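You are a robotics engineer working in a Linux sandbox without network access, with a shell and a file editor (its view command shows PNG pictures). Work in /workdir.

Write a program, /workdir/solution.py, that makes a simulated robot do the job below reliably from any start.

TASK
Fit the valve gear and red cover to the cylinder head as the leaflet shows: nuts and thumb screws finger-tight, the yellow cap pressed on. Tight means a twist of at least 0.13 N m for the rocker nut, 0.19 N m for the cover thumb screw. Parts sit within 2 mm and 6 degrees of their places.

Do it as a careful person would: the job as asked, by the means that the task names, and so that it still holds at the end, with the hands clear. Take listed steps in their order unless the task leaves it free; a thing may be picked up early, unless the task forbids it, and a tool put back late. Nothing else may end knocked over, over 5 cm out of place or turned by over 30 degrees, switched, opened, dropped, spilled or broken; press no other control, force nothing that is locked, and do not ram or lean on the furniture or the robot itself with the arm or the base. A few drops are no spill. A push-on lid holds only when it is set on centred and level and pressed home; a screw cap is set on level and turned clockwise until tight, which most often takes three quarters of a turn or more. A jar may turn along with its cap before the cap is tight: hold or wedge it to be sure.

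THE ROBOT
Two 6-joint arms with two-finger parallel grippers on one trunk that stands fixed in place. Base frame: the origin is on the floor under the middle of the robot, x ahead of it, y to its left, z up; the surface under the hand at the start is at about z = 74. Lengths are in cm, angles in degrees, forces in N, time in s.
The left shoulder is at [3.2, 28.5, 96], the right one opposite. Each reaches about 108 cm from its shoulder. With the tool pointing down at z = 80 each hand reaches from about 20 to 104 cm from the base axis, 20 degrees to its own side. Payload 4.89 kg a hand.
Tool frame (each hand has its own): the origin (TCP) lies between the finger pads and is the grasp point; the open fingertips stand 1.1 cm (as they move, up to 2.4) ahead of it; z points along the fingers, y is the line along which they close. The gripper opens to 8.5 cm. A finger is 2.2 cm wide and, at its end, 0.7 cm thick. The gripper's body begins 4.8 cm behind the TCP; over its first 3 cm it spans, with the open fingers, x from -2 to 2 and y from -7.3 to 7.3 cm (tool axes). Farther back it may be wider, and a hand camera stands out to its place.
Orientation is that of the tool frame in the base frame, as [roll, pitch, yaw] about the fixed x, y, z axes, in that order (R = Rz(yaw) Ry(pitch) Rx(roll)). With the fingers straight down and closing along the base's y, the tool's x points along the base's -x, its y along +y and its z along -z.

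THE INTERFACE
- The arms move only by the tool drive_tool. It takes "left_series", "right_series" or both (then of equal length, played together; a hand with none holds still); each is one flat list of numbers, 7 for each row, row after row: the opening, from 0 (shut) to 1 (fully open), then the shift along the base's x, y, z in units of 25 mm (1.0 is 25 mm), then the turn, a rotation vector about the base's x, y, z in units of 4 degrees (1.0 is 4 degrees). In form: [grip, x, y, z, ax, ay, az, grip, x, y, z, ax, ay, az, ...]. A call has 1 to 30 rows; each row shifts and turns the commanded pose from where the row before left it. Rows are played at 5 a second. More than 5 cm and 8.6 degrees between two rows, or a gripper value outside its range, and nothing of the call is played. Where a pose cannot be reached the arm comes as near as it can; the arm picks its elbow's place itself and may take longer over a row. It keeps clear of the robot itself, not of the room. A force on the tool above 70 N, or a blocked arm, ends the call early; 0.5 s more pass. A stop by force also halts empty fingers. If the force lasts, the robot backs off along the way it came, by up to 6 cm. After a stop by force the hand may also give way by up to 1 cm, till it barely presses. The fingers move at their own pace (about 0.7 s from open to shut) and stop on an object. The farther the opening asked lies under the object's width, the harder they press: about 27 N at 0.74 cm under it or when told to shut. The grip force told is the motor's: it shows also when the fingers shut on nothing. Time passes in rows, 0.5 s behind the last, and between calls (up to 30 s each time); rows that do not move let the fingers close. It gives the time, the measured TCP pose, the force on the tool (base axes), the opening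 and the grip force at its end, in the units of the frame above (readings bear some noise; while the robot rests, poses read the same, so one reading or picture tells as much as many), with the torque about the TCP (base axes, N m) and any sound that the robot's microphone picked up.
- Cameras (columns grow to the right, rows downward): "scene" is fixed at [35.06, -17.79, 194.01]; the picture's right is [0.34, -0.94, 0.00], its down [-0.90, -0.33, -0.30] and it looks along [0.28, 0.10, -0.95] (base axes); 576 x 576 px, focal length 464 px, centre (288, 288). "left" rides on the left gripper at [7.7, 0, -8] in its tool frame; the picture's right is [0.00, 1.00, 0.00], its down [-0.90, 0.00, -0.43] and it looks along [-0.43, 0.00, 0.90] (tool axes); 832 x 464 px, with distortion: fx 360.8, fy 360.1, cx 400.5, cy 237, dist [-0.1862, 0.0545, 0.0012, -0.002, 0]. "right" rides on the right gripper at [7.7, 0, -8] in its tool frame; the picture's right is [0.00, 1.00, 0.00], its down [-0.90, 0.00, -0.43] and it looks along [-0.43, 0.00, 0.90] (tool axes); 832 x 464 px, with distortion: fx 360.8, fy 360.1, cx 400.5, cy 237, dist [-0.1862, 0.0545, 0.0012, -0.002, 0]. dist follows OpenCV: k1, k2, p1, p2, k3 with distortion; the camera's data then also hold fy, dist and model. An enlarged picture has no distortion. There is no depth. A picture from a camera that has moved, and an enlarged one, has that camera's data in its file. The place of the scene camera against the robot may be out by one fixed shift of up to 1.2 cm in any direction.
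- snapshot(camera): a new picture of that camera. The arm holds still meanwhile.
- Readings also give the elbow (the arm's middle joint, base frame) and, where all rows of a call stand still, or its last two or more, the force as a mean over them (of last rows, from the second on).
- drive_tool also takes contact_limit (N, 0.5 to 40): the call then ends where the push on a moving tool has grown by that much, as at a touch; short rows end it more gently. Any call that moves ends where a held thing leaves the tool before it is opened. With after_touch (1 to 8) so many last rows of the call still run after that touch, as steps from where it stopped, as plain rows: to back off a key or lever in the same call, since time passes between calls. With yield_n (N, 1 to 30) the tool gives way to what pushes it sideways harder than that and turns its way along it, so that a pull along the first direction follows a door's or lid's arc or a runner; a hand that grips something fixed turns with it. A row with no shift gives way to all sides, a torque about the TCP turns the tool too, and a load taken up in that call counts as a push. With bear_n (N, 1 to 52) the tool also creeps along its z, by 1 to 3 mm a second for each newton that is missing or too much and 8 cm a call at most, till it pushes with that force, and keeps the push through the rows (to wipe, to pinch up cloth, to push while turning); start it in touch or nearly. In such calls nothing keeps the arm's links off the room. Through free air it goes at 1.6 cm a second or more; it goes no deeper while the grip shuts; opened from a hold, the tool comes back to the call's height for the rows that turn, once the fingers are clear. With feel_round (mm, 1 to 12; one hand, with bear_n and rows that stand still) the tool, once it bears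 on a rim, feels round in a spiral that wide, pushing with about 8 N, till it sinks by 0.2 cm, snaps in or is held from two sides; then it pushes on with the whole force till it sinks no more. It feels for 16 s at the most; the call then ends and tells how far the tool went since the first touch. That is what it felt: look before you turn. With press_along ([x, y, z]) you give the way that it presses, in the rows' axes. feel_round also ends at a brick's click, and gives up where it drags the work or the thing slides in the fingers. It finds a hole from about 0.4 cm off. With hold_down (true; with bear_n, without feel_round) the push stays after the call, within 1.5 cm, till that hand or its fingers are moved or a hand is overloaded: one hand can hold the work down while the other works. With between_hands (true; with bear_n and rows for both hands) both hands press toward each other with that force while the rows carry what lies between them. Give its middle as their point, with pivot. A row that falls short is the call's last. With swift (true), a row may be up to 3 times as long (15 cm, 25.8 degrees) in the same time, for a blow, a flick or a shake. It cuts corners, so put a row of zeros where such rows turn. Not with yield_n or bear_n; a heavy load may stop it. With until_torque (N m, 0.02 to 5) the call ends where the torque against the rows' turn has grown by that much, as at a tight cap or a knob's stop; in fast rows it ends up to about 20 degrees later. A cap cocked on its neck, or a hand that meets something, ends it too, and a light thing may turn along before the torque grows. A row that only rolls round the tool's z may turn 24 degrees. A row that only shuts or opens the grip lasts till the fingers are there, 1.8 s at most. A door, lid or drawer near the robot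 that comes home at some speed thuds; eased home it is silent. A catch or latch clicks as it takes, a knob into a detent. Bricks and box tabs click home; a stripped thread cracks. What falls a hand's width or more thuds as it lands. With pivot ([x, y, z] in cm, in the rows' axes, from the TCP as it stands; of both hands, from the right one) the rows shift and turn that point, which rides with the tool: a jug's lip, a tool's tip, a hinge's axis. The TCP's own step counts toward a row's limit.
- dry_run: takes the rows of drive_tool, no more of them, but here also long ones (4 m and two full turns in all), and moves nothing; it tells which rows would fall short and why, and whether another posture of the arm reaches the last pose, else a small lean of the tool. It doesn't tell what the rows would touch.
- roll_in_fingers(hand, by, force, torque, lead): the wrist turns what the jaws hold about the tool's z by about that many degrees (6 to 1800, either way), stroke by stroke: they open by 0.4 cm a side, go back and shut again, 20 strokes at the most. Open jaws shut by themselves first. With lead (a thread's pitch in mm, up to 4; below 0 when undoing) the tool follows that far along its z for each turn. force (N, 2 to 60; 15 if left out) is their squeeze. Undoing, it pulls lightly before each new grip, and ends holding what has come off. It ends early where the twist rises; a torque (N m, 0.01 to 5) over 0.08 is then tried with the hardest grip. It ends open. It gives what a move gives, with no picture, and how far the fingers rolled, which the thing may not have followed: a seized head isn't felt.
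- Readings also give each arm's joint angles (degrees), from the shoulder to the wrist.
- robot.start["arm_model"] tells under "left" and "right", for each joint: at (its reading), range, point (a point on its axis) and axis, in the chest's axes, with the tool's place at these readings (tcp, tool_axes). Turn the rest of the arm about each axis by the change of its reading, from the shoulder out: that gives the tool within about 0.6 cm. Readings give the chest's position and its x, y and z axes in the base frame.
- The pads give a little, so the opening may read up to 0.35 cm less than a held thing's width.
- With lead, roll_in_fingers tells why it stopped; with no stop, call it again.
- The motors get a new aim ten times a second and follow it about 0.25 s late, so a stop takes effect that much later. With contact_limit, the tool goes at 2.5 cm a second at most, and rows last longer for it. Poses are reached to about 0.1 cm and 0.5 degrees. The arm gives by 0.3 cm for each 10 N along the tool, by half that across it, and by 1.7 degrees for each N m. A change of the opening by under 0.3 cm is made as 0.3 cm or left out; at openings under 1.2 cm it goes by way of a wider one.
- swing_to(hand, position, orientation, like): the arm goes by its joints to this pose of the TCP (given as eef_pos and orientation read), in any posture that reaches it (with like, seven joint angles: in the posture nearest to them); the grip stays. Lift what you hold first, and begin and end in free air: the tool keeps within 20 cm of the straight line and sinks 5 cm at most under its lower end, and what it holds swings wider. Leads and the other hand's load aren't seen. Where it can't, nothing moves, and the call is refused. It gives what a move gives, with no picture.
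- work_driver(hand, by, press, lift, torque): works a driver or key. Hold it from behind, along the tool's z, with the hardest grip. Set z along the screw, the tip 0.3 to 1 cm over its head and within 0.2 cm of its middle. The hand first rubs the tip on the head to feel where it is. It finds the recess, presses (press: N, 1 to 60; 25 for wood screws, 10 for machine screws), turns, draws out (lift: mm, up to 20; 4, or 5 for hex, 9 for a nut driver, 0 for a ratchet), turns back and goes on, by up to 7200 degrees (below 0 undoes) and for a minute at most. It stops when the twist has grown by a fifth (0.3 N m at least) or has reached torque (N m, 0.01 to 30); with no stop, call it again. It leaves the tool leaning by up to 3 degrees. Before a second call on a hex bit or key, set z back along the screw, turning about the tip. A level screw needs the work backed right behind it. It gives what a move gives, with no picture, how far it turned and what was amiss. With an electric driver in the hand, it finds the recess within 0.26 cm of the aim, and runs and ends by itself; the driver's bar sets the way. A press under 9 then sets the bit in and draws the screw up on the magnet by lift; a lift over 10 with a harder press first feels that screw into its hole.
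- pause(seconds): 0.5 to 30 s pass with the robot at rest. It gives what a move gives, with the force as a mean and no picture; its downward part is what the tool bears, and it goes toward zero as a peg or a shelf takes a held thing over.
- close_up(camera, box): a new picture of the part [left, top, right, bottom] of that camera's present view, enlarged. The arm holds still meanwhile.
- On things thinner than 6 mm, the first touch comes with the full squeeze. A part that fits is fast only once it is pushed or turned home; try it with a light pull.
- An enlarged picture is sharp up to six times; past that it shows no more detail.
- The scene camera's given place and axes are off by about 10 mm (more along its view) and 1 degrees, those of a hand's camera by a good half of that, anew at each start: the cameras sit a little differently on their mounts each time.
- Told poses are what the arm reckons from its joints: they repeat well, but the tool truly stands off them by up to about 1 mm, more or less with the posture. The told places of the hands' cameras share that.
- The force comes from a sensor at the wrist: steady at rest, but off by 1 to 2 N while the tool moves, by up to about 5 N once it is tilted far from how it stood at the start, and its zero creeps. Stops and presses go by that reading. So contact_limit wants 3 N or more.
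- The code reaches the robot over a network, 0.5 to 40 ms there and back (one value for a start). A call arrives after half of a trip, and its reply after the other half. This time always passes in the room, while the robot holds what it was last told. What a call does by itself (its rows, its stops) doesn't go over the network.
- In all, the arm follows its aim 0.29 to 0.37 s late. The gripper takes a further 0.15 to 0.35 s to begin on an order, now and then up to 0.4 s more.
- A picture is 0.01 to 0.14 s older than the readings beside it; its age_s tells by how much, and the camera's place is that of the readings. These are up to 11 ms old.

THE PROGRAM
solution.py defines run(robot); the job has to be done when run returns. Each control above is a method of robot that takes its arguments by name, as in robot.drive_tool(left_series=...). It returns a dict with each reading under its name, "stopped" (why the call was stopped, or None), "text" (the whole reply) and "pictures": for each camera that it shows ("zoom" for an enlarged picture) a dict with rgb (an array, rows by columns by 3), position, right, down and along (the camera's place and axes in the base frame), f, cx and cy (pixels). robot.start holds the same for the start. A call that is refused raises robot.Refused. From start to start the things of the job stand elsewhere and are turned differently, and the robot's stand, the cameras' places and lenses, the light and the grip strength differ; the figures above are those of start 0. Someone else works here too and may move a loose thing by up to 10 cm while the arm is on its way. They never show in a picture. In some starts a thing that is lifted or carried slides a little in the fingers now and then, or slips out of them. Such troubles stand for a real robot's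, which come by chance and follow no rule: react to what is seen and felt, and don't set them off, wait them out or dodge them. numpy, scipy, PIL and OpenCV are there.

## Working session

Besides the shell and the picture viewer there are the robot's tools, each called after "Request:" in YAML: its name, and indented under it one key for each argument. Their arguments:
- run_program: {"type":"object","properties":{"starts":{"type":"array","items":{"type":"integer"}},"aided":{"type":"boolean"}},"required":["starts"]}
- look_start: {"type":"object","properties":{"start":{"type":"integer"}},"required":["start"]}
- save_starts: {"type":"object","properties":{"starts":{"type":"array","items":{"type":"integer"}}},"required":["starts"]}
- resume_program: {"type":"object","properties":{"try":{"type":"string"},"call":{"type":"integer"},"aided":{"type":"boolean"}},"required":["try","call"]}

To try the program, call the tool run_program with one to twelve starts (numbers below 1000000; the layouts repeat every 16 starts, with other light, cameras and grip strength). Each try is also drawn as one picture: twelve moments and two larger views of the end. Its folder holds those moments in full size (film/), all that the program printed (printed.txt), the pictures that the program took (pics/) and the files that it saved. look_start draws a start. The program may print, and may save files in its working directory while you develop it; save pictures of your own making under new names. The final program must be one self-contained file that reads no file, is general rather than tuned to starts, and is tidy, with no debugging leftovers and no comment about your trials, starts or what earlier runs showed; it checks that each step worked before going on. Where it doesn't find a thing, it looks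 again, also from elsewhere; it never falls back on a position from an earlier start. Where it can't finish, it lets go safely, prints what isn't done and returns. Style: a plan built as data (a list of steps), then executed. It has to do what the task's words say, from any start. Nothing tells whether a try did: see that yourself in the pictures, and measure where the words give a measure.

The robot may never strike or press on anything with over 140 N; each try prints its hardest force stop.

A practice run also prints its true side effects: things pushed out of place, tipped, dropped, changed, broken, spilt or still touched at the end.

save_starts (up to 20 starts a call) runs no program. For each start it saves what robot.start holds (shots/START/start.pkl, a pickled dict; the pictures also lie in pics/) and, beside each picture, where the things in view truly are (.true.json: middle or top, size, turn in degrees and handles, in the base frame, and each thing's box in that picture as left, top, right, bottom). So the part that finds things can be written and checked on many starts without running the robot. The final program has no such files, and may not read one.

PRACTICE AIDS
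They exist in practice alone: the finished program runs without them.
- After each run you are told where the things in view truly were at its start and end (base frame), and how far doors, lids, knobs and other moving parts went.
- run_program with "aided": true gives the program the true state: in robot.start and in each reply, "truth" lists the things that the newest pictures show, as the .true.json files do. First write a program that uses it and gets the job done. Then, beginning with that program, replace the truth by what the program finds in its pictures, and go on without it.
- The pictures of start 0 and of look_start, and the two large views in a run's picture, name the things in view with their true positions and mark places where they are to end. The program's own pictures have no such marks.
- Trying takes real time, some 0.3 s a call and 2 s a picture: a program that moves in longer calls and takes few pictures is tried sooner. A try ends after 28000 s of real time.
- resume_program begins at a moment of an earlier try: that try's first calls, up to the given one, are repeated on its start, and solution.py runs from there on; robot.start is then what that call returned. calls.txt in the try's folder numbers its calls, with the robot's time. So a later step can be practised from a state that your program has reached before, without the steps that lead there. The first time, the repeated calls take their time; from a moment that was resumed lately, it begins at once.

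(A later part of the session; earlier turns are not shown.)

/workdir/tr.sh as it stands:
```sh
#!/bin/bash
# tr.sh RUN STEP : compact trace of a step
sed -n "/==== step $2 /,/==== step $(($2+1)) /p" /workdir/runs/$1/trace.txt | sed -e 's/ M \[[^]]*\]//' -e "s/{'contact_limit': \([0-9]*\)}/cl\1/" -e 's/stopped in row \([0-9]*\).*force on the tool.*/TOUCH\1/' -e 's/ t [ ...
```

Request:
run_program:
  starts: [1,2,6,11,8,13]
  aided: true

```text
start 1: the program ran to its end; ended at 1402 s after 593 calls; force stops 2, the hardest at 70 N; side effects: none; picture: runs/020_start1/film.png
truly, at the start (base frame, cm): pushrod middle [73.6, 25.1, 78.2], turned -85.0 degrees; rocker arm middle [46.7, 6.1, 74.7], turned 145.0 degrees; pivot collar middle [53.5, 10.3, 74.5], turned -3.0 degrees; pushrod middle [74.0, 21.1, 78.2], turned -85.0 degrees; rocker arm middle [94.1, 26.1, 74.7], turned 144.0 degrees; pivot collar middle [50.8, -0.6, 74.5], turned 97.0 degrees; pushrod middle [74.3, 17.1, 78.2], turned -85.0 degrees; rocker arm middle [66.0, 13.5, 74.7], turned 148.0 degrees; pivot collar middle [45.7, -10.9, 74.5], turned 158.0 degrees; pushrod middle [74.7, 13.1, 78.2], turned -85.0 degrees; rocker arm middle [55.9, 30.5, 74.7], turned -52.0 degrees; pivot collar middle [48.9, -15.8, 74.5], turned 7.0 degrees; rocker cover middle [63.9, -44.6, 78.9], turned 31.0 degrees; rocker nut middle [51.6, -24.3, 74.7], turned -145.0 degrees; rocker nut middle [42.0, -26.4, 74.7], turned 171.0 degrees; rocker nut middle [47.8, -19.6, 74.7], turned 26.0 degrees
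truly, at the end (base frame, cm): pushrod middle [73.6, 25.1, 78.2], turned -85.0 degrees; rocker arm middle [46.7, 6.1, 74.7], turned 145.0 degrees; pivot collar middle [53.5, 10.3, 74.5], turned -3.0 degrees; pushrod middle [74.0, 21.1, 78.2], turned -85.0 degrees; rocker arm middle [94.1, 26.1, 74.7], turned 144.0 degrees; pivot collar middle [50.8, -0.6, 74.5], turned 97.0 degrees; pushrod middle [74.3, 17.1, 78.2], turned -85.0 degrees; rocker arm middle [66.0, 13.5, 74.7], turned 148.0 degrees; pivot collar middle [45.7, -10.9, 74.5], turned 158.0 degrees; pushrod middle [74.7, 13.1, 78.2], turned -85.0 degrees; rocker arm middle [55.9, 30.5, 74.7], turned -52.0 degrees; pivot collar middle [50.0, -32.0, 74.5], turned -23.0 degrees; rocker cover middle [62.0, -8.0, 84.7], turned 90.0 degrees; rocker nut middle [59.9, -32.0, 74.7], turned -150.0 degrees; rocker nut middle [42.0, -26.4, 74.7], turned 171.0 degrees; rocker nut middle [69.9, -40.0, 74.7], turned 30.0 degrees
[0 c125 v39] [1 c125 v39] [2 c125 v39] insert 0.03
inspect cover [-0.    0.03  0.  ] -0.3 [0.86 0.96]
[3 c150 v46] insert 0.26
insert 0.25
insert 0.25
rolled 2166.0 -0.24 the twist at the wrist rose to the torque asked for
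inspect thumb screw [0.09 0.03 0.  ] 0.0 [0.55 0.  ]
[4 c206 v58]   slide thumb screw 61 [ 0.4  -0.03 -0.  ] [ 0.4 -1.2  1.3]
insert 0.32
insert 0.37
Trying again: the thumb screw slipped out of the left hand.
Trying again: there is no way to take a thumb screw.
Trying again: there is no way to take a thumb screw.
Trying again: no thumb screw is in sight.
Trying again: no thumb screw is in sight.
Trying again: there is no way to take a thumb screw.
Trying again: there is no way to take a thumb screw.
Stopped: the thumb screw took too many tries. Not fitted: thumb screw, cap.

start 2: the program ran to its end; ended at 1674 s after 694 calls; force stops 0; side effects: none; picture: runs/020_start2/film.png
truly, at the start (base frame, cm): pushrod middle [78.0, 41.0, 78.2], turned -90.0 degrees; rocker arm middle [80.5, 11.7, 74.7], turned -167.0 degrees; pivot collar middle [72.0, 41.1, 74.5], turned 80.0 degrees; pushrod middle [78.0, 37.0, 78.2], turned -90.0 degrees; rocker arm middle [89.7, 31.0, 74.7], turned -65.0 degrees; pivot collar middle [53.0, 15.6, 74.5], turned -124.0 degrees; pushrod middle [78.0, 33.0, 78.2], turned -90.0 degrees; rocker arm middle [58.5, 24.3, 74.7], turned -37.0 degrees; pivot collar middle [62.7, 35.3, 74.5], turned 145.0 degrees; pushrod middle [78.0, 29.0, 78.2], turned -90.0 degrees; rocker arm middle [80.1, -4.0, 74.7], turned 29.0 degrees; pivot collar middle [52.6, -8.9, 74.5], turned 53.0 degrees; rocker cover middle [66.0, -35.1, 78.9], turned -170.0 degrees; rocker nut middle [48.3, 14.6, 74.7], turned -34.0 degrees; rocker nut middle [55.7, -4.0, 74.7], turned -41.0 degrees; rocker nut middle [55.6, 0.1, 74.7], turned -178.0 degrees
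truly, at the end (base frame, cm): pushrod middle [78.0, 41.0, 78.2], turned -90.0 degrees; rocker arm middle [80.5, 11.7, 74.7], turned -167.0 degrees; pivot collar middle [72.0, 41.1, 74.5], turned 80.0 degrees; pushrod middle [78.0, 37.0, 78.2], turned -90.0 degrees; rocker arm middle [89.7, 31.0, 74.7], turned -65.0 degrees; pivot collar middle [53.0, 15.6, 74.5], turned -124.0 degrees; pushrod middle [78.0, 33.0, 78.2], turned -90.0 degrees; rocker arm middle [58.5, 24.3, 74.7], turned -37.0 degrees; pivot collar middle [62.7, 35.3, 74.5], turned 145.0 degrees; pushrod middle [78.0, 29.0, 78.2], turned -90.0 degrees; rocker arm middle [80.1, -4.0, 74.7], turned 29.0 degrees; pivot collar middle [52.6, -8.9, 74.5], turned 53.0 degrees; rocker cover middle [67.0, 2.0, 84.7], turned -90.0 degrees; rocker nut middle [48.3, 14.6, 74.7], turned -34.0 degrees; rocker nut middle [55.7, -4.0, 74.7], turned -41.0 degrees; rocker nut middle [55.6, 0.1, 74.7], turned -178.0 degrees
[0 c132 v39] [1 c151 v44] [2 c151 v44] insert 0.0
inspect cover [-0.06 -0.04  0.  ] 0.0 [0.89 0.88]
[3 c176 v51] insert 0.04
rolled 2182.0 -0.5 the twist at the wrist rose to the torque asked for
inspect thumb screw [-0.2  -0.02  0.  ] -0.0 [0.54 0.  ]
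[4 c216 v59] insert 0.12
rolled 2172.0 -0.46 the twist at the wrist rose to the torque asked for
inspect thumb screw [-0.2  -0.03  0.  ] -0.0 [0.59 0.  ]
[5 c249 v67] insert 0.05
cap touch [-0.21  0.05  8.8 ]
cap pressed 10 [-0.23  0.01  8.58] [-3.3 -1.5  7.2] None
cap pressed 20 [-0.22  0.02  8.54] [-4.5 -2.3 18.8] None
cap pressed 30 [-0.08  0.12  7.78] [-2.1 -0.3 26.9] None
Trying again: the right arm did not get through: None.
Trying again: no cap is in sight.
Trying again: no cap is in sight.
Trying again: no cap is in sight.
Trying again: no cap is in sight.
Trying again: no cap is in sight.
Trying again: no cap is in sight.
Trying again: no cap is in sight.
Trying again: no cap is in sight.
Trying again: no cap is in sight.
Stopped: the cap took too many tries. Not fitted: cap.

start 6: the program ran to its end; ended at 517 s after 331 calls; force stops 0; side effects: none; picture: runs/020_start6/film.png
truly, at the start (base frame, cm): pushrod middle [70.7, 28.8, 78.2], turned -86.0 degrees; rocker arm middle [53.9, 32.9, 74.7], turned 76.0 degrees; pivot collar middle [66.3, 38.4, 74.5], turned 166.0 degrees; pushrod middle [71.0, 24.8, 78.2], turned -86.0 degrees; rocker arm middle [61.4, 17.2, 74.7], turned -108.0 degrees; pivot collar middle [43.4, -9.7, 74.5], turned 47.0 degrees; pushrod middle [71.3, 20.8, 78.2], turned -86.0 degrees; rocker arm middle [77.5, -9.0, 74.7], turned -157.0 degrees; pivot collar middle [51.3, -4.6, 74.5], turned 14.0 degrees; pushrod middle [71.6, 16.8, 78.2], turned -86.0 degrees; rocker arm middle [50.7, 17.5, 74.7], turned -2.0 degrees; pivot collar middle [72.1, -4.1, 74.5], turned 7.0 degrees; rocker cover middle [64.3, -36.0, 78.9], turned 1.0 degrees; rocker nut middle [54.1, 10.6, 74.7], turned 54.0 degrees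; rocker nut middle [78.6, -30.4, 74.7], turned -132.0 degrees; rocker nut middle [49.9, -34.8, 74.7], turned -101.0 degrees
truly, at the end (base frame, cm): pushrod middle [70.7, 28.8, 78.2], turned -86.0 degrees; rocker arm middle [53.9, 32.9, 74.7], turned 76.0 degrees; pivot collar middle [66.3, 38.4, 74.5], turned 166.0 degrees; pushrod middle [71.0, 24.8, 78.2], turned -86.0 degrees; rocker arm middle [61.4, 17.2, 74.7], turned -108.0 degrees; pivot collar middle [43.4, -9.7, 74.5], turned 47.0 degrees; pushrod middle [71.3, 20.8, 78.2], turned -86.0 degrees; rocker arm middle [77.5, -9.0, 74.7], turned -157.0 degrees; pivot collar middle [51.3, -4.6, 74.5], turned 14.0 degrees; pushrod middle [71.6, 16.8, 78.2], turned -86.0 degrees; rocker arm middle [50.7, 17.5, 74.7], turned -2.0 degrees; pivot collar middle [72.1, -4.1, 74.5], turned 7.0 degrees; rocker cover middle [64.3, -36.0, 78.9], turned 1.0 degrees; rocker nut middle [54.1, 10.6, 74.7], turned 54.0 degrees; rocker nut middle [78.6, -30.4, 74.7], turned -132.0 degrees; rocker nut middle [49.9, -34.8, 74.7], turned -101.0 degrees
[0 c132 v39]   slide thumb screw 63 [ 0.47  0.   -0.02] [ 0.  -0.5 -0. ]
  slide thumb screw 87 [ 0.58 -0.01 -0.02] [-0.  -2.3 -0.8]
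Stopped: the thumb screw took too many tries. Not fitted: cover, thumb screw, thumb screw, cap.

start 11: the program ran to its end; ended at 1714 s after 709 calls; force stops 0; side effects: none; picture: runs/020_start11/film.png
truly, at the start (base frame, cm): pushrod middle [86.5, 35.3, 78.2], turned -95.0 degrees; rocker arm middle [64.7, 19.7, 74.7], turned 41.0 degrees; pivot collar middle [94.6, 37.4, 74.5], turned 169.0 degrees; pushrod middle [86.1, 31.4, 78.2], turned -95.0 degrees; rocker arm middle [56.2, 4.1, 74.7], turned -91.0 degrees; pivot collar middle [78.2, 14.4, 74.5], turned -117.0 degrees; pushrod middle [85.7, 27.4, 78.2], turned -95.0 degrees; rocker arm middle [88.4, 3.9, 74.7], turned 37.0 degrees; pivot collar middle [72.6, 24.9, 74.5], turned -48.0 degrees; pushrod middle [85.4, 23.4, 78.2], turned -95.0 degrees; rocker arm middle [54.5, -3.7, 74.7], turned -128.0 degrees; pivot collar middle [62.4, 33.6, 74.5], turned -35.0 degrees; rocker cover middle [84.4, -42.0, 78.9], turned 4.0 degrees; rocker nut middle [83.8, -17.6, 74.7], turned -137.0 degrees; rocker nut middle [62.3, -41.5, 74.7], turned 14.0 degrees; rocker nut middle [53.1, -32.8, 74.7], turned -22.0 degrees
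truly, at the end (base frame, cm): pushrod middle [86.5, 35.3, 78.2], turned -95.0 degrees; rocker arm middle [64.7, 19.7, 74.7], turned 41.0 degrees; pivot collar middle [94.6, 37.4, 74.5], turned 169.0 degrees; pushrod middle [86.1, 31.4, 78.2], turned -95.0 degrees; rocker arm middle [56.2, 4.1, 74.7], turned -91.0 degrees; pivot collar middle [78.2, 14.4, 74.5], turned -117.0 degrees; pushrod middle [85.7, 27.4, 78.2], turned -95.0 degrees; rocker arm middle [88.4, 3.9, 74.7], turned 37.0 degrees; pivot collar middle [72.6, 24.9, 74.5], turned -48.0 degrees; pushrod middle [85.4, 23.4, 78.2], turned -95.0 degrees; rocker arm middle [54.5, -3.7, 74.7], turned -128.0 degrees; pivot collar middle [62.4, 33.6, 74.5], turned -35.0 degrees; rocker cover middle [72.0, -3.0, 84.7], turned 90.0 degrees; rocker nut middle [83.8, -17.6, 74.7], turned -137.0 degrees; rocker nut middle [62.3, -41.5, 74.7], turned 14.0 degrees; rocker nut middle [53.1, -32.8, 74.7], turned -22.0 degrees
[0 c119 v37] [1 c144 v42] [2 c163 v47] insert 0.05
inspect cover [0.07 0.03 0.  ] -0.1 [0.87 0.92]
[3 c184 v54] insert 0.22
rolled 2172.0 -0.36 the twist at the wrist rose to the torque asked for
inspect thumb screw [0.05 0.01 0.  ] -0.0 [0.55 0.  ]
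[4 c219 v62] insert 0.21
rolled 2177.0 -0.71 the twist at the wrist rose to the torque asked for
inspect thumb screw [-0.06 -0.    0.  ] -0.0 [0.54 0.  ]
[5 c258 v70] insert 0.02
cap touch [ 0.   -0.02  8.77]
cap pressed 10 [ 0.01 -0.01  8.75] [-2.3 -0.7  9.2] None
cap pressed 20 [0.04 0.01 8.43] [-3.3 -1.4 18. ] None
cap pressed 30 [0.11 0.06 6.99] [-2.5 -1.6 30.6] None
Trying again: the right arm did not get through: None.
Trying again: no cap is in sight.
Trying again: no cap is in sight.
Trying again: no cap is in sight.
Trying again: no cap is in sight.
Trying again: no cap is in sight.
Trying again: no cap is in sight.
Trying again: no cap is in sight.
Trying again: no cap is in sight.
Trying again: no cap is in sight.
Stopped: the cap took too many tries. Not fitted: cap.

start 8: the program ran to its end; ended at 1769 s after 735 calls; force stops 0; side effects: none; picture: runs/020_start8/film.png
truly, at the start (base frame, cm): pushrod middle [75.8, 34.8, 78.2], turned -84.0 degrees; rocker arm middle [81.6, 3.8, 74.7], turned 166.0 degrees; pivot collar middle [53.3, 4.6, 74.5], turned -126.0 degrees; pushrod middle [76.2, 30.9, 78.2], turned -84.0 degrees; rocker arm middle [50.1, -8.8, 74.7], turned 138.0 degrees; pivot collar middle [67.7, 22.3, 74.5], turned 91.0 degrees; pushrod middle [76.6, 26.9, 78.2], turned -84.0 degrees; rocker arm middle [60.0, 24.3, 74.7], turned 37.0 degrees; pivot collar middle [90.6, 37.7, 74.5], turned 160.0 degrees; pushrod middle [77.0, 22.9, 78.2], turned -84.0 degrees; rocker arm middle [49.3, 25.8, 74.7], turned 119.0 degrees; pivot collar middle [61.9, 34.4, 74.5], turned 68.0 degrees; rocker cover middle [78.7, -39.2, 78.9], turned 107.0 degrees; rocker nut middle [62.6, -46.2, 74.7], turned 145.0 degrees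; rocker nut middle [56.6, -49.0, 74.7], turned 77.0 degrees; rocker nut middle [52.1, -22.7, 74.7], turned -72.0 degrees
truly, at the end (base frame, cm): pushrod middle [75.8, 34.8, 78.2], turned -84.0 degrees; rocker arm middle [81.6, 3.8, 74.7], turned 166.0 degrees; pivot collar middle [53.3, 4.6, 74.5], turned -126.0 degrees; pushrod middle [76.2, 30.9, 78.2], turned -84.0 degrees; rocker arm middle [50.1, -8.8, 74.7], turned 138.0 degrees; pivot collar middle [67.7, 22.3, 74.5], turned 91.0 degrees; pushrod middle [76.6, 26.9, 78.2], turned -84.0 degrees; rocker arm middle [60.0, 24.3, 74.7], turned 37.0 degrees; pivot collar middle [90.6, 37.7, 74.5], turned 160.0 degrees; pushrod middle [77.0, 22.9, 78.2], turned -84.0 degrees; rocker arm middle [49.3, 25.8, 74.7], turned 119.0 degrees; pivot collar middle [61.9, 34.4, 74.5], turned 68.0 degrees; rocker cover middle [67.0, -3.0, 84.7], turned 90.0 degrees; rocker nut middle [62.6, -46.2, 74.7], turned 145.0 degrees; rocker nut middle [56.6, -49.0, 74.7], turned 77.0 degrees; rocker nut middle [52.1, -22.7, 74.7], turned -72.0 degrees
[0 c128 v39] Trying again: a thumb screw is not where it was.
[1 c216 v63] [2 c216 v63] insert 0.0
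inspect cover [0.01 0.05 0.  ] -0.2 [0.83 1.  ]
[3 c238 v70] insert 0.21
rolled 2165.0 -0.62 the twist at the wrist rose to the torque asked for
inspect thumb screw [ 0.11 -0.02  0.  ] 0.0 [0.54 0.  ]
[4 c270 v78] insert 0.24
rolled 2170.0 -0.62 the twist at the wrist rose to the torque asked for
inspect thumb screw [ 0.02 -0.08  0.  ] 0.0 [0.57 0.  ]
[5 c307 v86] insert -0.02
cap touch [ 0.02 -0.01  8.73]
cap pressed 10 [0.06 0.01 8.71] [-1.1 -0.1  8.7] None
cap pressed 20 [0.05 0.02 8.61] [-3.6 -2.1 18.7] None
cap pressed 30 [0.13 0.06 7.88] [-2.8 -2.4 26. ] None
Trying again: the right arm did not get through: None.
Trying again: no cap is in sight.
Trying again: no cap is in sight.
Trying again: no cap is in sight.
Trying again: no cap is in sight.
Trying again: no cap is in sight.
Trying again: no cap is in sight.
Trying again: no cap is in sight.
Trying again: no cap is in sight.
Trying again: no cap is in sight.
Stopped: the cap took too many tries. Not fitted: cap.

start 13: the program ran to its end; ended at 1697 s after 725 calls; force stops 0; side effects: none; picture: runs/020_start13/film.png
truly, at the start (base frame, cm): pushrod middle [78.0, 31.0, 78.2], turned -90.0 degrees; rocker arm middle [64.9, 30.4, 74.7], turned 112.0 degrees; pivot collar middle [53.9, 20.9, 74.5], turned -173.0 degrees; pushrod middle [78.0, 27.0, 78.2], turned -90.0 degrees; rocker arm middle [53.0, 1.3, 74.7], turned -175.0 degrees; pivot collar middle [65.0, 24.6, 74.5], turned -57.0 degrees; pushrod middle [78.0, 23.0, 78.2], turned -90.0 degrees; rocker arm middle [88.3, 21.2, 74.7], turned -132.0 degrees; pivot collar middle [47.1, 7.8, 74.5], turned 149.0 degrees; pushrod middle [78.0, 19.0, 78.2], turned -90.0 degrees; rocker arm middle [59.4, 14.2, 74.7],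 turned 99.0 degrees; pivot collar middle [54.5, -11.5, 74.5], turned 151.0 degrees; rocker cover middle [78.7, -47.7, 78.9], turned -165.0 degrees; rocker nut middle [88.4, -30.5, 74.7], turned 52.0 degrees; rocker nut middle [56.4, -20.1, 74.7], turned -110.0 degrees; rocker nut middle [55.5, -41.9, 74.7], turned -140.0 degrees
truly, at the end (base frame, cm): pushrod middle [78.0, 31.0, 78.2], turned -90.0 degrees; rocker arm middle [64.9, 30.4, 74.7], turned 112.0 degrees; pivot collar middle [53.9, 20.9, 74.5], turned -173.0 degrees; pushrod middle [78.0, 27.0, 78.2], turned -90.0 degrees; rocker arm middle [53.0, 1.3, 74.7], turned -175.0 degrees; pivot collar middle [65.0, 24.6, 74.5], turned -57.0 degrees; pushrod middle [78.0, 23.0, 78.2], turned -90.0 degrees; rocker arm middle [88.3, 21.2, 74.7], turned -132.0 degrees; pivot collar middle [47.1, 7.8, 74.5], turned 149.0 degrees; pushrod middle [78.0, 19.0, 78.2], turned -90.0 degrees; rocker arm middle [59.4, 14.2, 74.7], turned 99.0 degrees; pivot collar middle [54.5, -11.5, 74.5], turned 151.0 degrees; rocker cover middle [67.0, -8.1, 84.7], turned -90.0 degrees; rocker nut middle [88.4, -30.5, 74.7], turned 52.0 degrees; rocker nut middle [56.4, -20.1, 74.7], turned -110.0 degrees; rocker nut middle [55.5, -41.9, 74.7], turned -140.0 degrees
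[0 c131 v39] [1 c177 v49] [2 c177 v49] insert -0.06
inspect cover [ 0.06 -0.08  0.  ] 0.0 [0.89 0.96]
[3 c202 v56] insert 0.21
rolled 2168.0 -0.39 the twist at the wrist rose to the torque asked for
inspect thumb screw [0.07 0.07 0.  ] -0.0 [0.59 0.  ]
[4 c239 v64]   slide thumb screw 67 [-0.4  -0.01 -0.  ] [0.2 1.7 0.6]
insert 0.15
rolled 2183.0 -0.52 the twist at the wrist rose to the torque asked for
inspect thumb screw [0.01 0.1  0.  ] -0.0 [0.53 0.  ]
[5 c275 v72] insert -0.08
cap touch [0.1  0.03 8.67]
cap pressed 10 [0.16 0.06 8.64] [-0.5 -0.6 10.9] None
cap pressed 20 [0.14 0.04 8.37] [-1.  -1.8 18.1] None
cap pressed 30 [0.23 0.07 7.2 ] [ 1.6 -0.9 22.4] None
Trying again: the right arm did not get through: None.
Trying again: no cap is in sight.
Trying again: no cap is in sight.
Trying again: no cap is in sight.
Trying again: no cap is in sight.
Trying again: no cap is in sight.
Trying again: no cap is in sight.
Trying again: no cap is in sight.
Trying again: no cap is in sight.
Trying again: no cap is in sight.
Stopped: the cap took too many tries. Not fitted: cap.
```

```bash
cd /workdir; cat /tmp/o7a.txt /tmp/o7b.txt; ./tr.sh 020_start8 5 | head -70; ./tr.sh 020_start11 5 | grep -A14 bear_n | head -40
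```

```text
0 
   flet:117 over:109 lock:107 hrod:37,37,34,30 cap:116 cker:107,104,101,93 crew:102,99 llar:111,108,105,104 nut:103,100,100,100 35s err 0.17
1 
   flet:109 over:109 lock:102 hrod:38,36,36,33 cap:113 cker:103,100,100,81 crew:97,96 llar:101,101,97,97 nut:102,97,96,94 25s err 0.22
2 
   flet:121 over:109 lock:105 hrod:37,35,32,32 cap:116 cker:97,94,88,84 crew:98,69 llar:109,107,106,105 nut:106,103,101,95 57s err 0.15
3 
   flet:115 over:114 lock:108 hrod:33,32,32,26 cap:118 cker:110,107,101,89 crew:126,85 llar:109,109,107,105 nut:111,108,106,106 58s err 0.1
4 
   flet:113 over:110 lock:107 hrod:49,48,43,40 cap:114 cker:107,107,101,99 crew:99,68 llar:110,108,107,104 nut:106,104,101,100 64s err 0.11
5 
   flet:113 over:104 lock:94 hrod:42,40,37,37 cap:105 cker:107,105,88,86 crew:98,83 llar:113,109,95,92 nut:107,88,85,67 102s err 0.18
7 
   flet:118 over:111 lock:110 hrod:41,41,37,31 cap:116 cker:107,100,99,91 crew:104,81 llar:109,108,107,101 nut:109,107,102,96 63s err 0.15
8 
   flet:117 over:108 lock:105 hrod:37,33,30,29 cap:113 cker:104,104,101,98 crew:97 llar:110,109,107,100 nut:107,106,97,96 55s err 0.13
9 
   flet:111 over:113 lock:104 hrod:44,38,36,35 cap:109 cker:100,97,93,91 crew:90,99 llar:108,100,98,97 nut:100,94,93,83 33s err 0.11
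10 
   flet:121 over:107 lock:105 hrod:33,33,30,29 cap:115 cker:109,101,91,82 crew:91,84 llar:110,106,105,100 nut:111,105,100,99 27s err 0.13
12 
   flet:120 over:110 lock:107 hrod:30,29,25,24 cap:114 cker:109,104,100,94 crew:113,106 llar:108,107,107,107 nut:106,106,105,103 32s err 0.11
13 
   flet:114 over:108 lock:97 hrod:37,32,31,30 cap:113 cker:108,97,94,77 crew:95,94 llar:101,100,94,90 nut:99,97,97,97 25s err 0.06
14 
   flet:120 over:107 lock:108 hrod:43,41,38,34 cap:109 cker:102,96,95,89 crew:104,103 llar:110,110,108,106 nut:109,108,104,104 38s err 0.17
15 
   flet:118 over:103 lock:101 hrod:38,37,30,27 cap:113 cker:104,100,97,93 crew:97,81 llar:103,102,96,89 nut:106,100,100,99 33s err 0.16
==== step 5 cap call 307
308 r 1 [0. 0. 0.] -> [42.04,-56.02,109.92] [179.9,-0.2,-179.6] F [0.3,0.5,0.4] w 5.42 
309 l 6 [ 0. 0. 15.1] -> [67.0,6.63,110.01] [-179.8,-0.5,153.6] F [0.5,-0.8,-1.0] w 3.86 
310 l 15 [-25. 49.4 0. ] -> [42.04,56.01,109.96] [-179.8,-0.1,179.9] F [0.4,-0.9,-0.4] w 3.86 
311 r 14 [22.4 27.7 0. ] -> [64.5,-28.24,109.91] [-179.9,-0.4,-179.6] F [-0.1,0.1,0.1] w 5.42 
312 r 8 [ -0.1 0. -25.4] -> [64.34,-28.29,84.56] [180.0,-0.2,-179.6] F [-0.7,0.5,0.7] w 5.42 
 view 86 sight
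 fit cap [ 64.47 -28.26 74. ] yaw -0.0 axis [0. 0. 1.] moved [-0.02 -0.03 0. ] edges 0.95
314 r 14 [ 0.1 0. -5.6] cl8 -> [64.48,-28.28,78.92] [180.0,-0.2,-179.6] F [-0.5,0.6,0.5] w 5.42 
 view 87 sight
 fit cap [ 64.48 -28.28 74. ] yaw -0.0 axis [0. 0. 1.] moved [ 0. -0.02 0. ] edges 0.88
316 r 9 [ 0. 0. -2.4] cl5 -> [64.49,-28.26,76.44] [180.0,-0.2,-179.6] F [0.3,0.1,0.6] w 5.42 
317 r 1 [0. 0. 0.] -> [64.49,-28.26,76.45] [180.0,-0.2,-179.6] F [0.0,0.3,0.5] w 5.42 
 view 88 sight
 fit cap [ 64.5 -28.28 74. ] yaw -0.0 axis [0. 0. 1.] moved [0.03 0. 0. ] edges 0.88
319 r 1 [0. 0. 0.] -> [64.49,-28.26,76.45] [180.0,-0.2,-179.6] F [-0.5,0.2,0.6] w 4.56 
320 r 5 [0. 0. 4.] -> [64.51,-28.3,80.45] [180.0,-0.2,-179.6] F [0.0,0.3,-0.6] w 4.56 
 view 89 sight_load
 fit cap [ 64.51 -28.28 78. ] yaw 0.4 axis [0. 0. 1.] moved [-0.01 0.02 -0. ] edges 0.80
 load [-0.01 0.02 1.35] shift [0.01 0.02 0. ] turn [ 0.1 -0. -0. ]
322 r 7 [ 0. 0. 13.2] -> [64.48,-28.27,93.63] [180.0,-0.2,-179.6] F [-0.3,0.7,-0.7] w 4.56 
323 r 11 [ 2.6 25.3 0. ] -> [67.08,-2.99,93.66] [179.6,-0.2,-164.9] F [-0.3,-0.2,-0.3] w 4.56 
 view 90 sight_load
 fit cap [67.07 -2.95 91.2 ] yaw 15.1 axis [ 0. -0. 1.] moved [-0. 0.01 -0. ] edges 0.75
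 load [-0.01 0.03 1.36] shift [0. 0.01 0. ] turn [ 0. -0. 0.]
 view 91 sight_work
 fit cover [66.96 -2.96 79.78] yaw -0.3 axis [0. 0. 1.] moved [-0.09 0.01 0. ] edges 0.60
326 r 3 [-0.1 0. 0. ] -> [67.02,-2.99,93.66] [179.6,-0.2,-164.4] F [0.0,0.1,0.0] w 4.56 
327 r 3 [-0.1 0. 0. ] -> [66.9,-3.0,93.65] [-179.9,-0.2,-164.9] F [-0.1,0.2,0.2] w 4.56 
328 r 3 [0.1 0. 0. ] -> [67.01,-2.99,93.65] [-179.9,-0.2,-165.0] F [0.1,0.1,0.4] w 4.56 
329 r 18 [ 0. 0. -3.4] cl5 -> [66.99,-2.99,90.96] [-179.9,-0.2,-165.0] F [0.1,0.5,1.4] w 4.56 TOUCH18
330 r 10 [0. 0. 0.] {'bear_n': 10,'press_along': [0.0,0.0,-1.0]} -> [67.02,-2.97,90.94] [-180.0,0.0,-164.9] F [1.4,2.2,8.7] w 4.56 
331 r 2 [0. 0. 0.] -> [67.02,-2.98,90.94] [-179.9,-0.1,-164.9] F [-1.1,-0.1,8.7] w 4.56 
332 r 10 [0. 0. 0.] {'bear_n': 20,'press_along': [0.0,0.0,-1.0]} -> [67.01,-2.97,90.85] [-180.0,-0.1,-164.8] F [-3.6,-1.9,18.7] w 4.56 heard: snap
333 r 2 [0. 0. 0.] -> [67.01,-2.97,90.84] [-180.0,-0.1,-164.8] F [-3.6,-2.1,18.7] w 4.56 
334 r 10 [0. 0. 0.] {'bear_n': 30,'press_along': [0.0,0.0,-1.0]} -> [67.08,-2.93,90.11] [-179.9,0.3,-164.8] F [-2.4,-2.4,26.1] w 4.52 
335 r 2 [0. 0. 0.] -> [67.08,-2.93,90.11] [-179.9,0.3,-164.8] F [-2.8,-2.4,26.0] w 4.52 
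336 r 1 [0. 0. 0.] -> [67.15,-2.93,90.01] [-179.9,0.3,-164.8] F [0.0,0.4,0.3] w 5.38 
337 r 6 [0. 0. 5.] -> [66.98,-2.99,93.75] [-179.9,-0.2,-164.8] F [0.3,0.2,-0.1] w 5.38 
338 r 6 [0. 0. 6.] -> [66.97,-3.0,99.79] [-179.9,-0.2,-164.8] F [0.3,0.4,-0.3] w 5.38 
339 r 1 [0. 0. 0.] -> [66.97,-3.0,99.78] [-179.9,-0.2,-165.3] F [0.0,0.2,-0.3] w 8.5 
340 r 4 [0. 0. 4.6] -> [66.95,-2.99,104.33] [-179.9,-0.2,-165.3] F [-0.1,0.2,-0.1] w 8.5 
341 r 8 [-17. -9.2 0. ] -> [50.02,-12.22,104.37] [179.9,-14.8,-179.4] F [-0.3,1.0,0.7] w 8.5 
342 r 3 [-0.1 0. 0. ] -> [49.94,-12.22,104.32] [-180.0,-15.3,-180.0] F [-0.9,1.0,0.6] w 8.5 
 view 92 survey
344 r 10 [ 0. -26. 0.] -> [49.88,-38.18,104.4] [180.0,-15.1,179.9] F [-1.0,1.1,0.7] w 8.5 
 view 93 survey
346 r 7 [22.1 0. 0. ] -> [72.03,-38.15,104.31] [-179.9,-15.1,179.9] F [-1.2,0.7,0.8] w 8.5 
347 r 3 [-0.1 -0.1 0.1] -> [71.93,-38.28,104.44] [-179.9,-15.1,179.9] F [-1.0,1.2,0.6] w 8.5 
348 r 3 [ 0. 0.1 -0.1] -> [71.92,-38.16,104.35] [-179.9,-15.1,179.9] F [-1.3,0.9,0.3] w 8.5 
 view 94 survey
350 r 8 [ 0. 26. 0.] -> [71.9,-12.19,104.33] [-179.9,-15.1,179.9] F [-1.0,0.7,1.0] w 8.5 
 view 95 survey
352 r 3 [0. 0. 1.9] -> [71.9,-12.22,106.26] [-179.9,-15.1,179.9] F [-0.9,1.0,0.5] w 8.5 
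353 r 7 [11.5 0. 0. ] -> [83.4,-12.21,106.29] [-179.7,-0.3,179.9] F [-0.4,0.2,0.3] w 8.5 
 view 96 survey
355 r 8 [ 2.5 -26. 0. ] -> [85.94,-38.25,106.26] [-180.0,-4.1,179.6] F [-0.5,0.7,0.4] w 8.5 
356 r 3 [-0.1 0.1 -0.7] -> [85.79,-38.08,105.58] [-180.0,-4.1,179.6] F [-0.1,0.4,0.8] w 8.5 
 view 97 survey
358 l 1 [0. 0. 0.] -> [42.03,56.02,109.97] [-179.8,-0.1,179.9] F [-0.2,-0.9,0.2] w 8.5 
359 r 3 [0. 0. 4.4] -> [85.8,-38.11,109.97] [-180.0,-4.1,179.6] F [-0.3,0.4,-0.2] w 8.5 
360 r 13 [-43.8 -17.9 0. ] -> [42.01,-56.03,109.91] [-179.9,0.0,179.8] F [0.5,0.3,-0.2] w 8.5 
361 l 19 [ 7.5 -43.6 0. ] -> [49.49,12.48,109.94] [-180.0,-15.1,179.7] F [-0.3,0.5,-0.8] w 8.5 
362 l 3 [ 0.1 -0.1 0. ] -> [49.61,12.38,109.94] [-180.0,-15.1,179.7] F [-0.4,0.2,-0.5] w 8.5 
363 l 4 [ 0. 0. -5.7] -> [49.61,12.38,104.26] [-180.0,-15.1,179.7] F [-0.1,0.4,-0.6] w 8.5 
 view 98 survey
365 l 10 [ 0. 26. 0.] -> [49.59,38.42,104.21] [-179.9,-15.0,179.7] F [-0.5,-0.4,-0.3] w 8.5 
 view 99 survey
367 l 7 [22. 0. 0.] -> [71.63,38.39,104.23] [-179.9,-15.1,179.7] F [-0.4,0.1,-0.8] w 8.5 
 view 100 survey
281 r 10 [0. 0. 0.] {'bear_n': 10,'press_along': [0.0,0.0,-1.0]} -> [72.05,-2.98,90.94] [-179.9,0.2,-150.6] F [-2.2,-0.6,9.6] w 4.6 
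282 r 2 [0. 0. 0.] -> [72.05,-2.98,90.94] [-179.9,0.2,-150.6] F [-2.3,-0.7,9.2] w 4.6 
283 r 10 [0. 0. 0.] {'bear_n': 20,'press_along': [0.0,0.0,-1.0]} -> [72.07,-2.96,90.62] [-179.8,0.4,-150.5] F [-3.3,-1.3,18.4] w 4.6 heard: snap
284 r 2 [0. 0. 0.] -> [72.07,-2.96,90.62] [-179.8,0.4,-150.5] F [-3.3,-1.4,18.0] w 4.6 
285 r 10 [0. 0. 0.] {'bear_n': 30,'press_along': [0.0,0.0,-1.0]} -> [72.13,-2.92,89.18] [-179.9,0.5,-150.5] F [-2.7,-1.7,30.5] w 4.55 
286 r 2 [0. 0. 0.] -> [72.13,-2.92,89.18] [-179.9,0.5,-150.5] F [-2.5,-1.6,30.6] w 4.55 
287 r 1 [0. 0. 0.] -> [72.13,-2.92,89.18] [-180.0,0.4,-150.5] F [-0.3,0.2,-0.3] w 5.43 
288 r 6 [0. 0. 5.] -> [72.04,-2.96,92.62] [-180.0,0.0,-150.5] F [-0.2,0.9,-1.0] w 5.43 
289 r 6 [0. 0. 6.] -> [72.05,-2.96,98.65] [-180.0,0.0,-150.5] F [-0.4,0.3,-0.7] w 5.43 
290 r 1 [0. 0. 0.] -> [72.05,-2.96,98.64] [-180.0,0.0,-150.5] F [-0.4,0.4,-1.2] w 8.53 
291 r 3 [0. 0. 1.5] -> [72.05,-2.97,100.07] [-180.0,0.0,-150.5] F [0.3,0.8,-0.6] w 8.53 
292 r 3 [0. 0. 0.1] -> [72.04,-2.94,100.19] [-180.0,0.0,-150.5] F [0.8,0.3,-1.3] w 8.53 
293 r 16 [-27.9 -3.4 0. ] -> [44.19,-6.34,100.14] [179.8,-5.4,160.0] F [-0.1,0.5,-0.4] w 8.53 
 view 76 survey
295 r 18 [ 0.6 -27.1 0. ] -> [44.81,-33.34,100.17] [-179.9,-5.2,-160.2] F [-0.3,0.3,-1.3] w 8.53 
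 view 77 survey
297 r 10 [ 20.3 -10.9 0.1] -> [65.15,-44.24,100.26] [179.9,-10.4,-140.1] F [-0.7,0.6,-0.6] w 8.53 
 view 78 survey
299 r 23 [-2.5 25.2 0. ] -> [62.63,-18.99,100.26] [-180.0,-15.3,119.9] F [0.8,0.0,-0.6] w 8.53 
```

View /workdir/runs/020_start8/film.png

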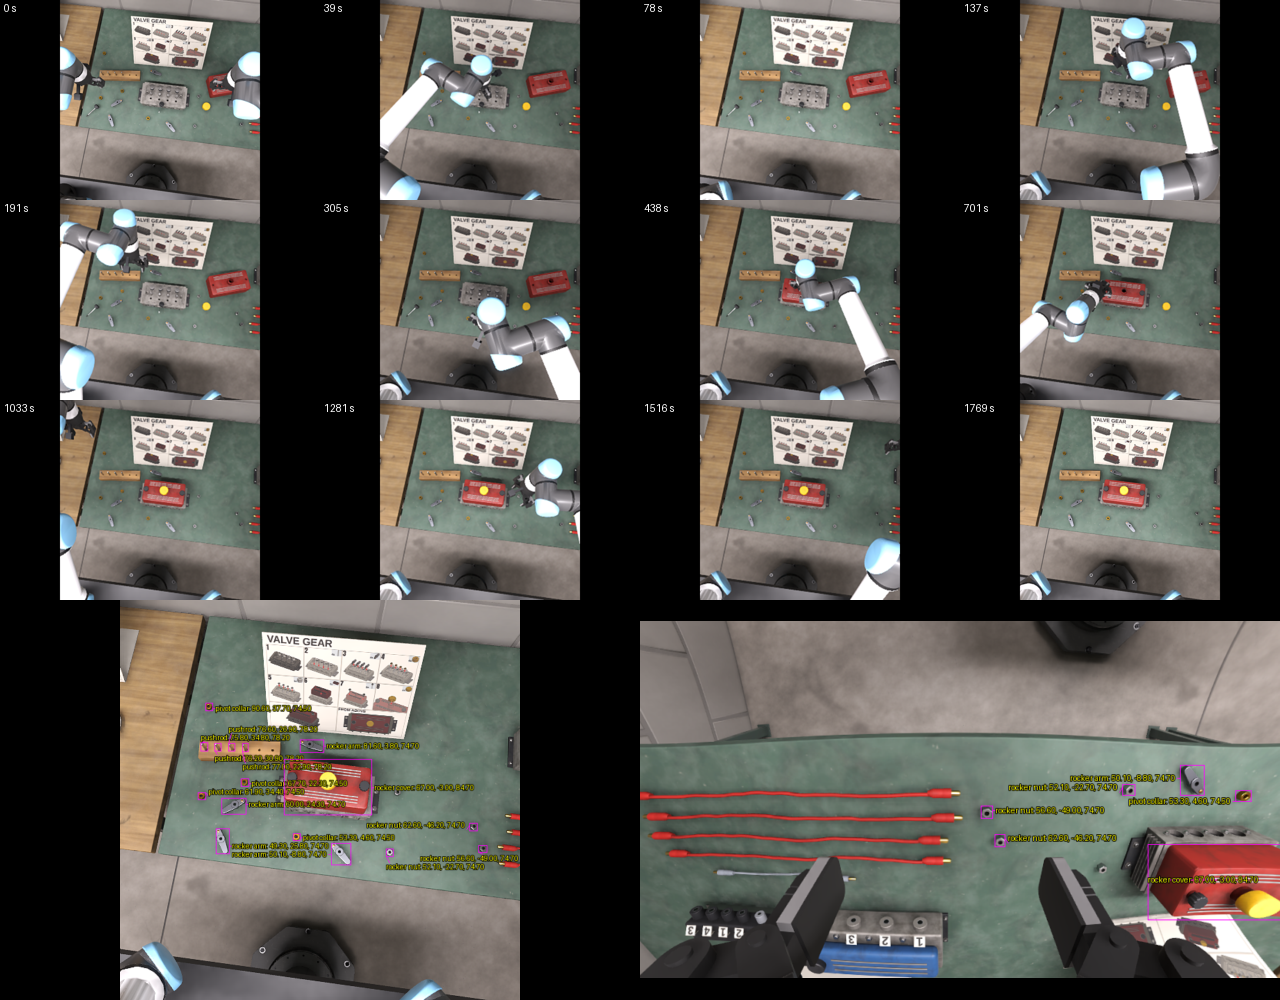

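```bash
cd /workdir && ./tr.sh 020_start1 4 | head -75
```

```text
==== step 4 thumb screw call 206
207 l 1 [0. 0. 0.] -> [41.98,56.0,109.97] [-179.8,-0.1,-179.8] F [0.5,0.6,-0.4] w 3.58 
208 r 6 [ 0. 0. 14.8] -> [62.03,-17.53,110.07] [179.9,-0.9,-151.0] F [-1.0,-0.5,0.1] w 4.0 
209 r 12 [-20. -38.5 -0.1] -> [42.02,-56.04,109.9] [180.0,0.0,-179.9] F [-0.6,0.5,0.3] w 4.0 
210 r 3 [0. 0. 0.1] -> [42.02,-56.07,110.0] [-179.9,0.0,-179.9] F [-0.8,0.5,0.2] w 4.0 
211 l 22 [ 3.9 -36. 0. ] -> [45.98,20.02,109.96] [-179.9,-40.2,-129.8] F [0.0,0.6,1.4] w 3.58 
212 l 3 [-0.1 0. 0. ] -> [45.9,20.05,109.94] [-179.8,-40.2,-129.8] F [0.2,0.2,1.0] w 3.58 
213 l 8 [ -0.1 0. -25.2] -> [45.75,20.01,84.75] [-179.8,-40.2,-129.8] F [0.3,0.0,1.0] w 3.58 
 view 58 sight
 fit thumb screw [39.98 12.9 74.03] yaw 50.7 axis [0.62 0.76 0.16] moved [-0.02 -0.04 0. ] edges 0.55
 fit thumb screw [39.97 12.89 74.03] yaw 50.7 axis [0.63 0.76 0.16] moved [-0.01 -0. 0. ] edges 0.55
215 l 14 [ 0.3 0.4 -5.5] cl8 -> [45.99,20.37,79.23] [-179.8,-40.2,-129.3] F [0.1,0.1,1.5] w 3.58 
 view 59 sight
 fit thumb screw [39.62 12.69 74.03] yaw 49.8 axis [0.64 0.75 0.16] moved [0.05 0.03 0. ] edges 0.72
 fit thumb screw [39.67 12.65 74.01] yaw 50.3 axis [0.63 0.76 0.16] moved [ 0.05 -0.04 -0.02] edges 0.73
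217 l 3 [-0.2 -0.3 0. ] -> [45.83,20.08,79.23] [-179.8,-40.2,-129.3] F [0.4,0.3,1.0] w 3.58 
218 l 9 [ 0. 0. -2.5] cl5 -> [45.85,20.08,76.71] [-179.8,-40.2,-129.3] F [0.4,0.3,1.4] w 3.58 
219 l 1 [0. 0. 0.] -> [45.85,20.08,76.71] [-179.8,-40.2,-129.3] F [0.4,0.3,1.4] w 3.58 
 view 60 sight
 fit thumb screw [39.95 12.87 74.01] yaw 50.5 axis [0.63 0.76 0.16] moved [ 0.1 -0.07 0. ] edges 0.59
 fit thumb screw [39.96 12.88 73.92] yaw 50.6 axis [0.63 0.76 0.17] moved [ 0.01 0.01 -0.1 ] edges 0.57
221 l 1 [0. 0. 0.] -> [45.85,20.08,76.71] [-179.8,-40.2,-129.3] F [0.6,0.4,1.5] w 2.62 
222 l 5 [0. 0. 4.] -> [45.8,20.08,80.71] [-179.8,-40.2,-129.3] F [0.3,0.1,0.1] w 2.62 
 view 61 sight_load
 fit thumb screw [39.71 12.67 78.14] yaw 50.1 axis [0.63 0.76 0.18] moved [ 0.1 -0.07 -0.05] edges 0.70
 load [ 0.13 -0.03 1.45] shift [ 0.4 -0.03 -0. ] turn [ 0.4 -1.2 1.3]
224 l 8 [ 0. 0. 18.] -> [45.77,20.05,98.76] [-179.8,-40.2,-129.3] F [0.3,-0.1,0.4] w 2.62 
225 l 22 [ 15.6 -18. 0. ] -> [61.41,2.03,98.73] [-178.9,39.3,151.8] F [1.6,0.7,-1.8] w 2.62 
 view 62 sight_load
 fit thumb screw [62.11 1.63 88.84] yaw -30.2 axis [ 0. -0. 1.] moved [0.07 0.06 0.01] edges 0.54
 load [ 0.12 -0.01 1.45] shift [-0.01 0.02 -0. ] turn [-0.3 -0.2 0.3]
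 view 63 sight_work
 fit cover [62.01 -8.12 79.74] yaw -0.3 axis [0. 0. 1.] moved [-0.01 -0.14 0. ] edges 0.79
228 l 3 [-0.1 -0.1 0. ] -> [61.28,1.96,98.71] [-178.3,39.5,152.2] F [1.6,1.0,-1.8] w 2.62 
229 l 3 [ 0.1 -0.1 0. ] -> [61.39,1.83,98.71] [-178.3,39.5,152.2] F [1.9,0.9,-1.8] w 2.62 
230 l 3 [0. 0.1 0. ] -> [61.39,1.93,98.71] [-178.3,39.5,152.2] F [1.9,0.7,-2.4] w 2.62 
231 l 30 [ 0. 0. -5.94] cl5 -> [61.44,1.99,92.77] [-178.3,39.2,152.2] F [1.5,0.8,-0.9] w 2.62 
232 l 17 [ 0. 0. -3.36] cl5 -> [61.36,2.03,91.09] [-178.3,39.1,152.2] F [1.2,1.7,-3.1] w 2.62 TOUCH11
233 l 5 [0. 0. 0.] {'bear_n': 8,'press_along': [0.0,0.0,-1.0],'feel_round': 3} -> [61.15,2.07,90.4] [-178.6,39.7,151.6] F [2.6,0.7,-1.6] w 2.62 stopped in row 5 (left han
234 l 5 [ 0. 0. -1.] cl5 -> [61.15,2.07,90.4] [-178.6,39.7,151.6] F [2.2,0.2,-1.4] w 2.62 TOUCH3
235 l 19 [0. 0. 8.3] -> [61.18,2.05,98.72] [-178.6,39.7,151.6] F [2.1,0.8,-2.6] w 2.62 
236 l 3 [ 0.2 -0.1 0. ] -> [61.36,2.0,98.71] [-178.6,39.7,151.6] F [2.0,0.8,-2.0] w 2.62 
 view 64 sight_load
 fit thumb screw [62.28 1.37 88.7 ] yaw -29.9 axis [-0.03 0.03 1. ] moved [ 0.18 -0.06 -0.06] edges 0.51
 load [0.27 0.01 1.49] shift [0.15 0.02 0.04] turn [-0.1 -2.1 -0.8]
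 view 65 sight_work
 fit cover [62. -8.14 79.74] yaw -0.3 axis [0. 0. 1.] moved [-0.01 -0.02 0. ] edges 0.79
239 l 3 [ 0.1 -0.2 0.2] -> [61.42,1.8,98.89] [-179.4,37.4,151.1] F [1.8,0.8,-2.3] w 2.62 
240 l 30 [ 0. 0. -5.88] cl5 -> [61.41,1.83,93.02] [-179.8,37.3,150.9] F [2.0,4.0,-0.1] w 2.62 
241 l 18 [ 0. 0. -3.53] cl5 -> [61.25,1.99,90.63] [-179.6,36.3,151.1] F [-1.1,2.2,-1.5] w 2.59 TOUCH13
242 l 5 [0. 0. 0.] {'bear_n': 8,'press_along': [0.0,0.0,-1.0],'feel_round': 3} -> [61.25,2.04,90.61] [-179.8,37.2,147.3] F [1.5,1.4,0.9] w 2.62 the left tool went since t
243 l 6 [ 0. 0. -1.1] cl5 -> [61.25,2.04,90.61] [-179.8,37.1,147.3] F [2.3,0.8,-1.3] w 2.62 TOUCH4
244 l 19 [0. 0. 8.3] -> [61.39,1.92,92.56] [-179.6,35.4,147.3] F [1.7,-0.2,-1.8] w 0.0 TOUCH11
245 l 6 [0. 0. 6.] -> [61.25,1.94,98.25] [-179.6,35.1,147.4] F [1.7,0.4,-2.5] w 0.0 stops so far: 2,the hardest at 70 N
246 l 1 [0. 0. 0.] -> [61.25,1.93,98.25] [-179.6,35.1,147.4] F [1.7,0.4,-2.4] w 8.51 stops so far: 2,the hardest at 70 N
247 l 3 [0. 0. 0.5] -> [61.27,1.94,98.76] [-179.6,35.1,147.4] F [1.4,0.6,-2.3] w 8.51 stops so far: 2,the hardest at 70 N
248 l 15 [-15.3 3.5 0. ] -> [45.9,5.48,98.78] [-180.0,-5.3,-160.2] F [0.3,-0.3,-0.3] w 8.51 stops so far: 2,the hardest at 70 N
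 view 66 survey
250 l 17 [-0.2 26.1 0. ] -> [45.74,31.61,98.75] [180.0,-5.5,159.9] F [-0.4,-0.4,-0.2] w 8.51 stops so far: 2,the hardest at 70 N
 view 67 survey
252 l 10 [19.5 10.7 0. ] -> [65.28,42.33,98.75] [-179.7,-10.3,139.9] F [-0.6,-0.6,0.2] w 8.51 stops so far: 2,the hardest at 70 N
 view 68 survey
254 l 22 [ -0.8 -23. 0. ] -> [64.45,19.28,98.77] [180.0,-15.7,-120.1] F [0.2,0.8,-0.2] w 8.51 stops so far: 2,the hardest at 70 N
255 l 3 [0. 0. 0.] -> [64.46,19.27,98.78] [-179.7,-14.7,-120.2] F [0.0,0.6,-0.6] w 8.51 stops so far: 2,the hardest at 70 N
256 l 3 [ 0. 0.1 -0.3] -> [64.48,19.39,98.46] [-179.7,-14.7,-120.2] F [-0.1,0.1,-0.1] w 8.51 stops so far: 2,the hardest at 70 N
 view 69 survey
258 l 3 [0. 0. 3.1] -> [64.48,19.35,101.61] [-179.7,-14.7,-120.2] F [0.1,0.5,-0.8] w 8.51 stops so far: 2,the hardest at 70 N
259 l 11 [ 14.4 -14.3 -0.1] -> [78.88,5.09,101.5] [-179.9,-12.8,-150.1] F [-0.2,0.0,-0.4] w 8.51 stops so far: 2,the hardest at 70 N
 view 70 survey
261 l 16 [ 3.2 19.1 0. ] -> [82.13,24.12,101.48] [-179.7,-11.9,149.8] F [-0.7,-0.5,0.2] w 8.51 stops so far: 2,the hardest at 70 N
262 l 3 [-0.1 0.1 0. ] -> [82.01,24.25,101.47] [-179.7,-11.9,149.8] F [-0.1,-0.5,0.0] w 8.51 stops so far: 2,the hardest at 70 N
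263 l 3 [ 0. 0. -0.9] -> [82.0,24.26,100.57] [-179.7,-11.9,149.8] F [-0.1,-0.1,0.6] w 8.51 stops so far: 2,the hardest at 70 N
 view 71 survey
265 l 3 [0. 0. 3.8] -> [82.04,24.21,104.37] [-179.8,-11.8,149.8] F [-0.3,0.1,0.0] w 8.51 stops so far: 2,the hardest at 70 N
266 l 8 [ 5.9 -4.7 0. ] -> [87.93,19.48,104.39] [-179.9,0.4,179.9] F [-0.3,0.4,-0.4] w 8.51 stops so far: 2,the hardest at 70 N
```

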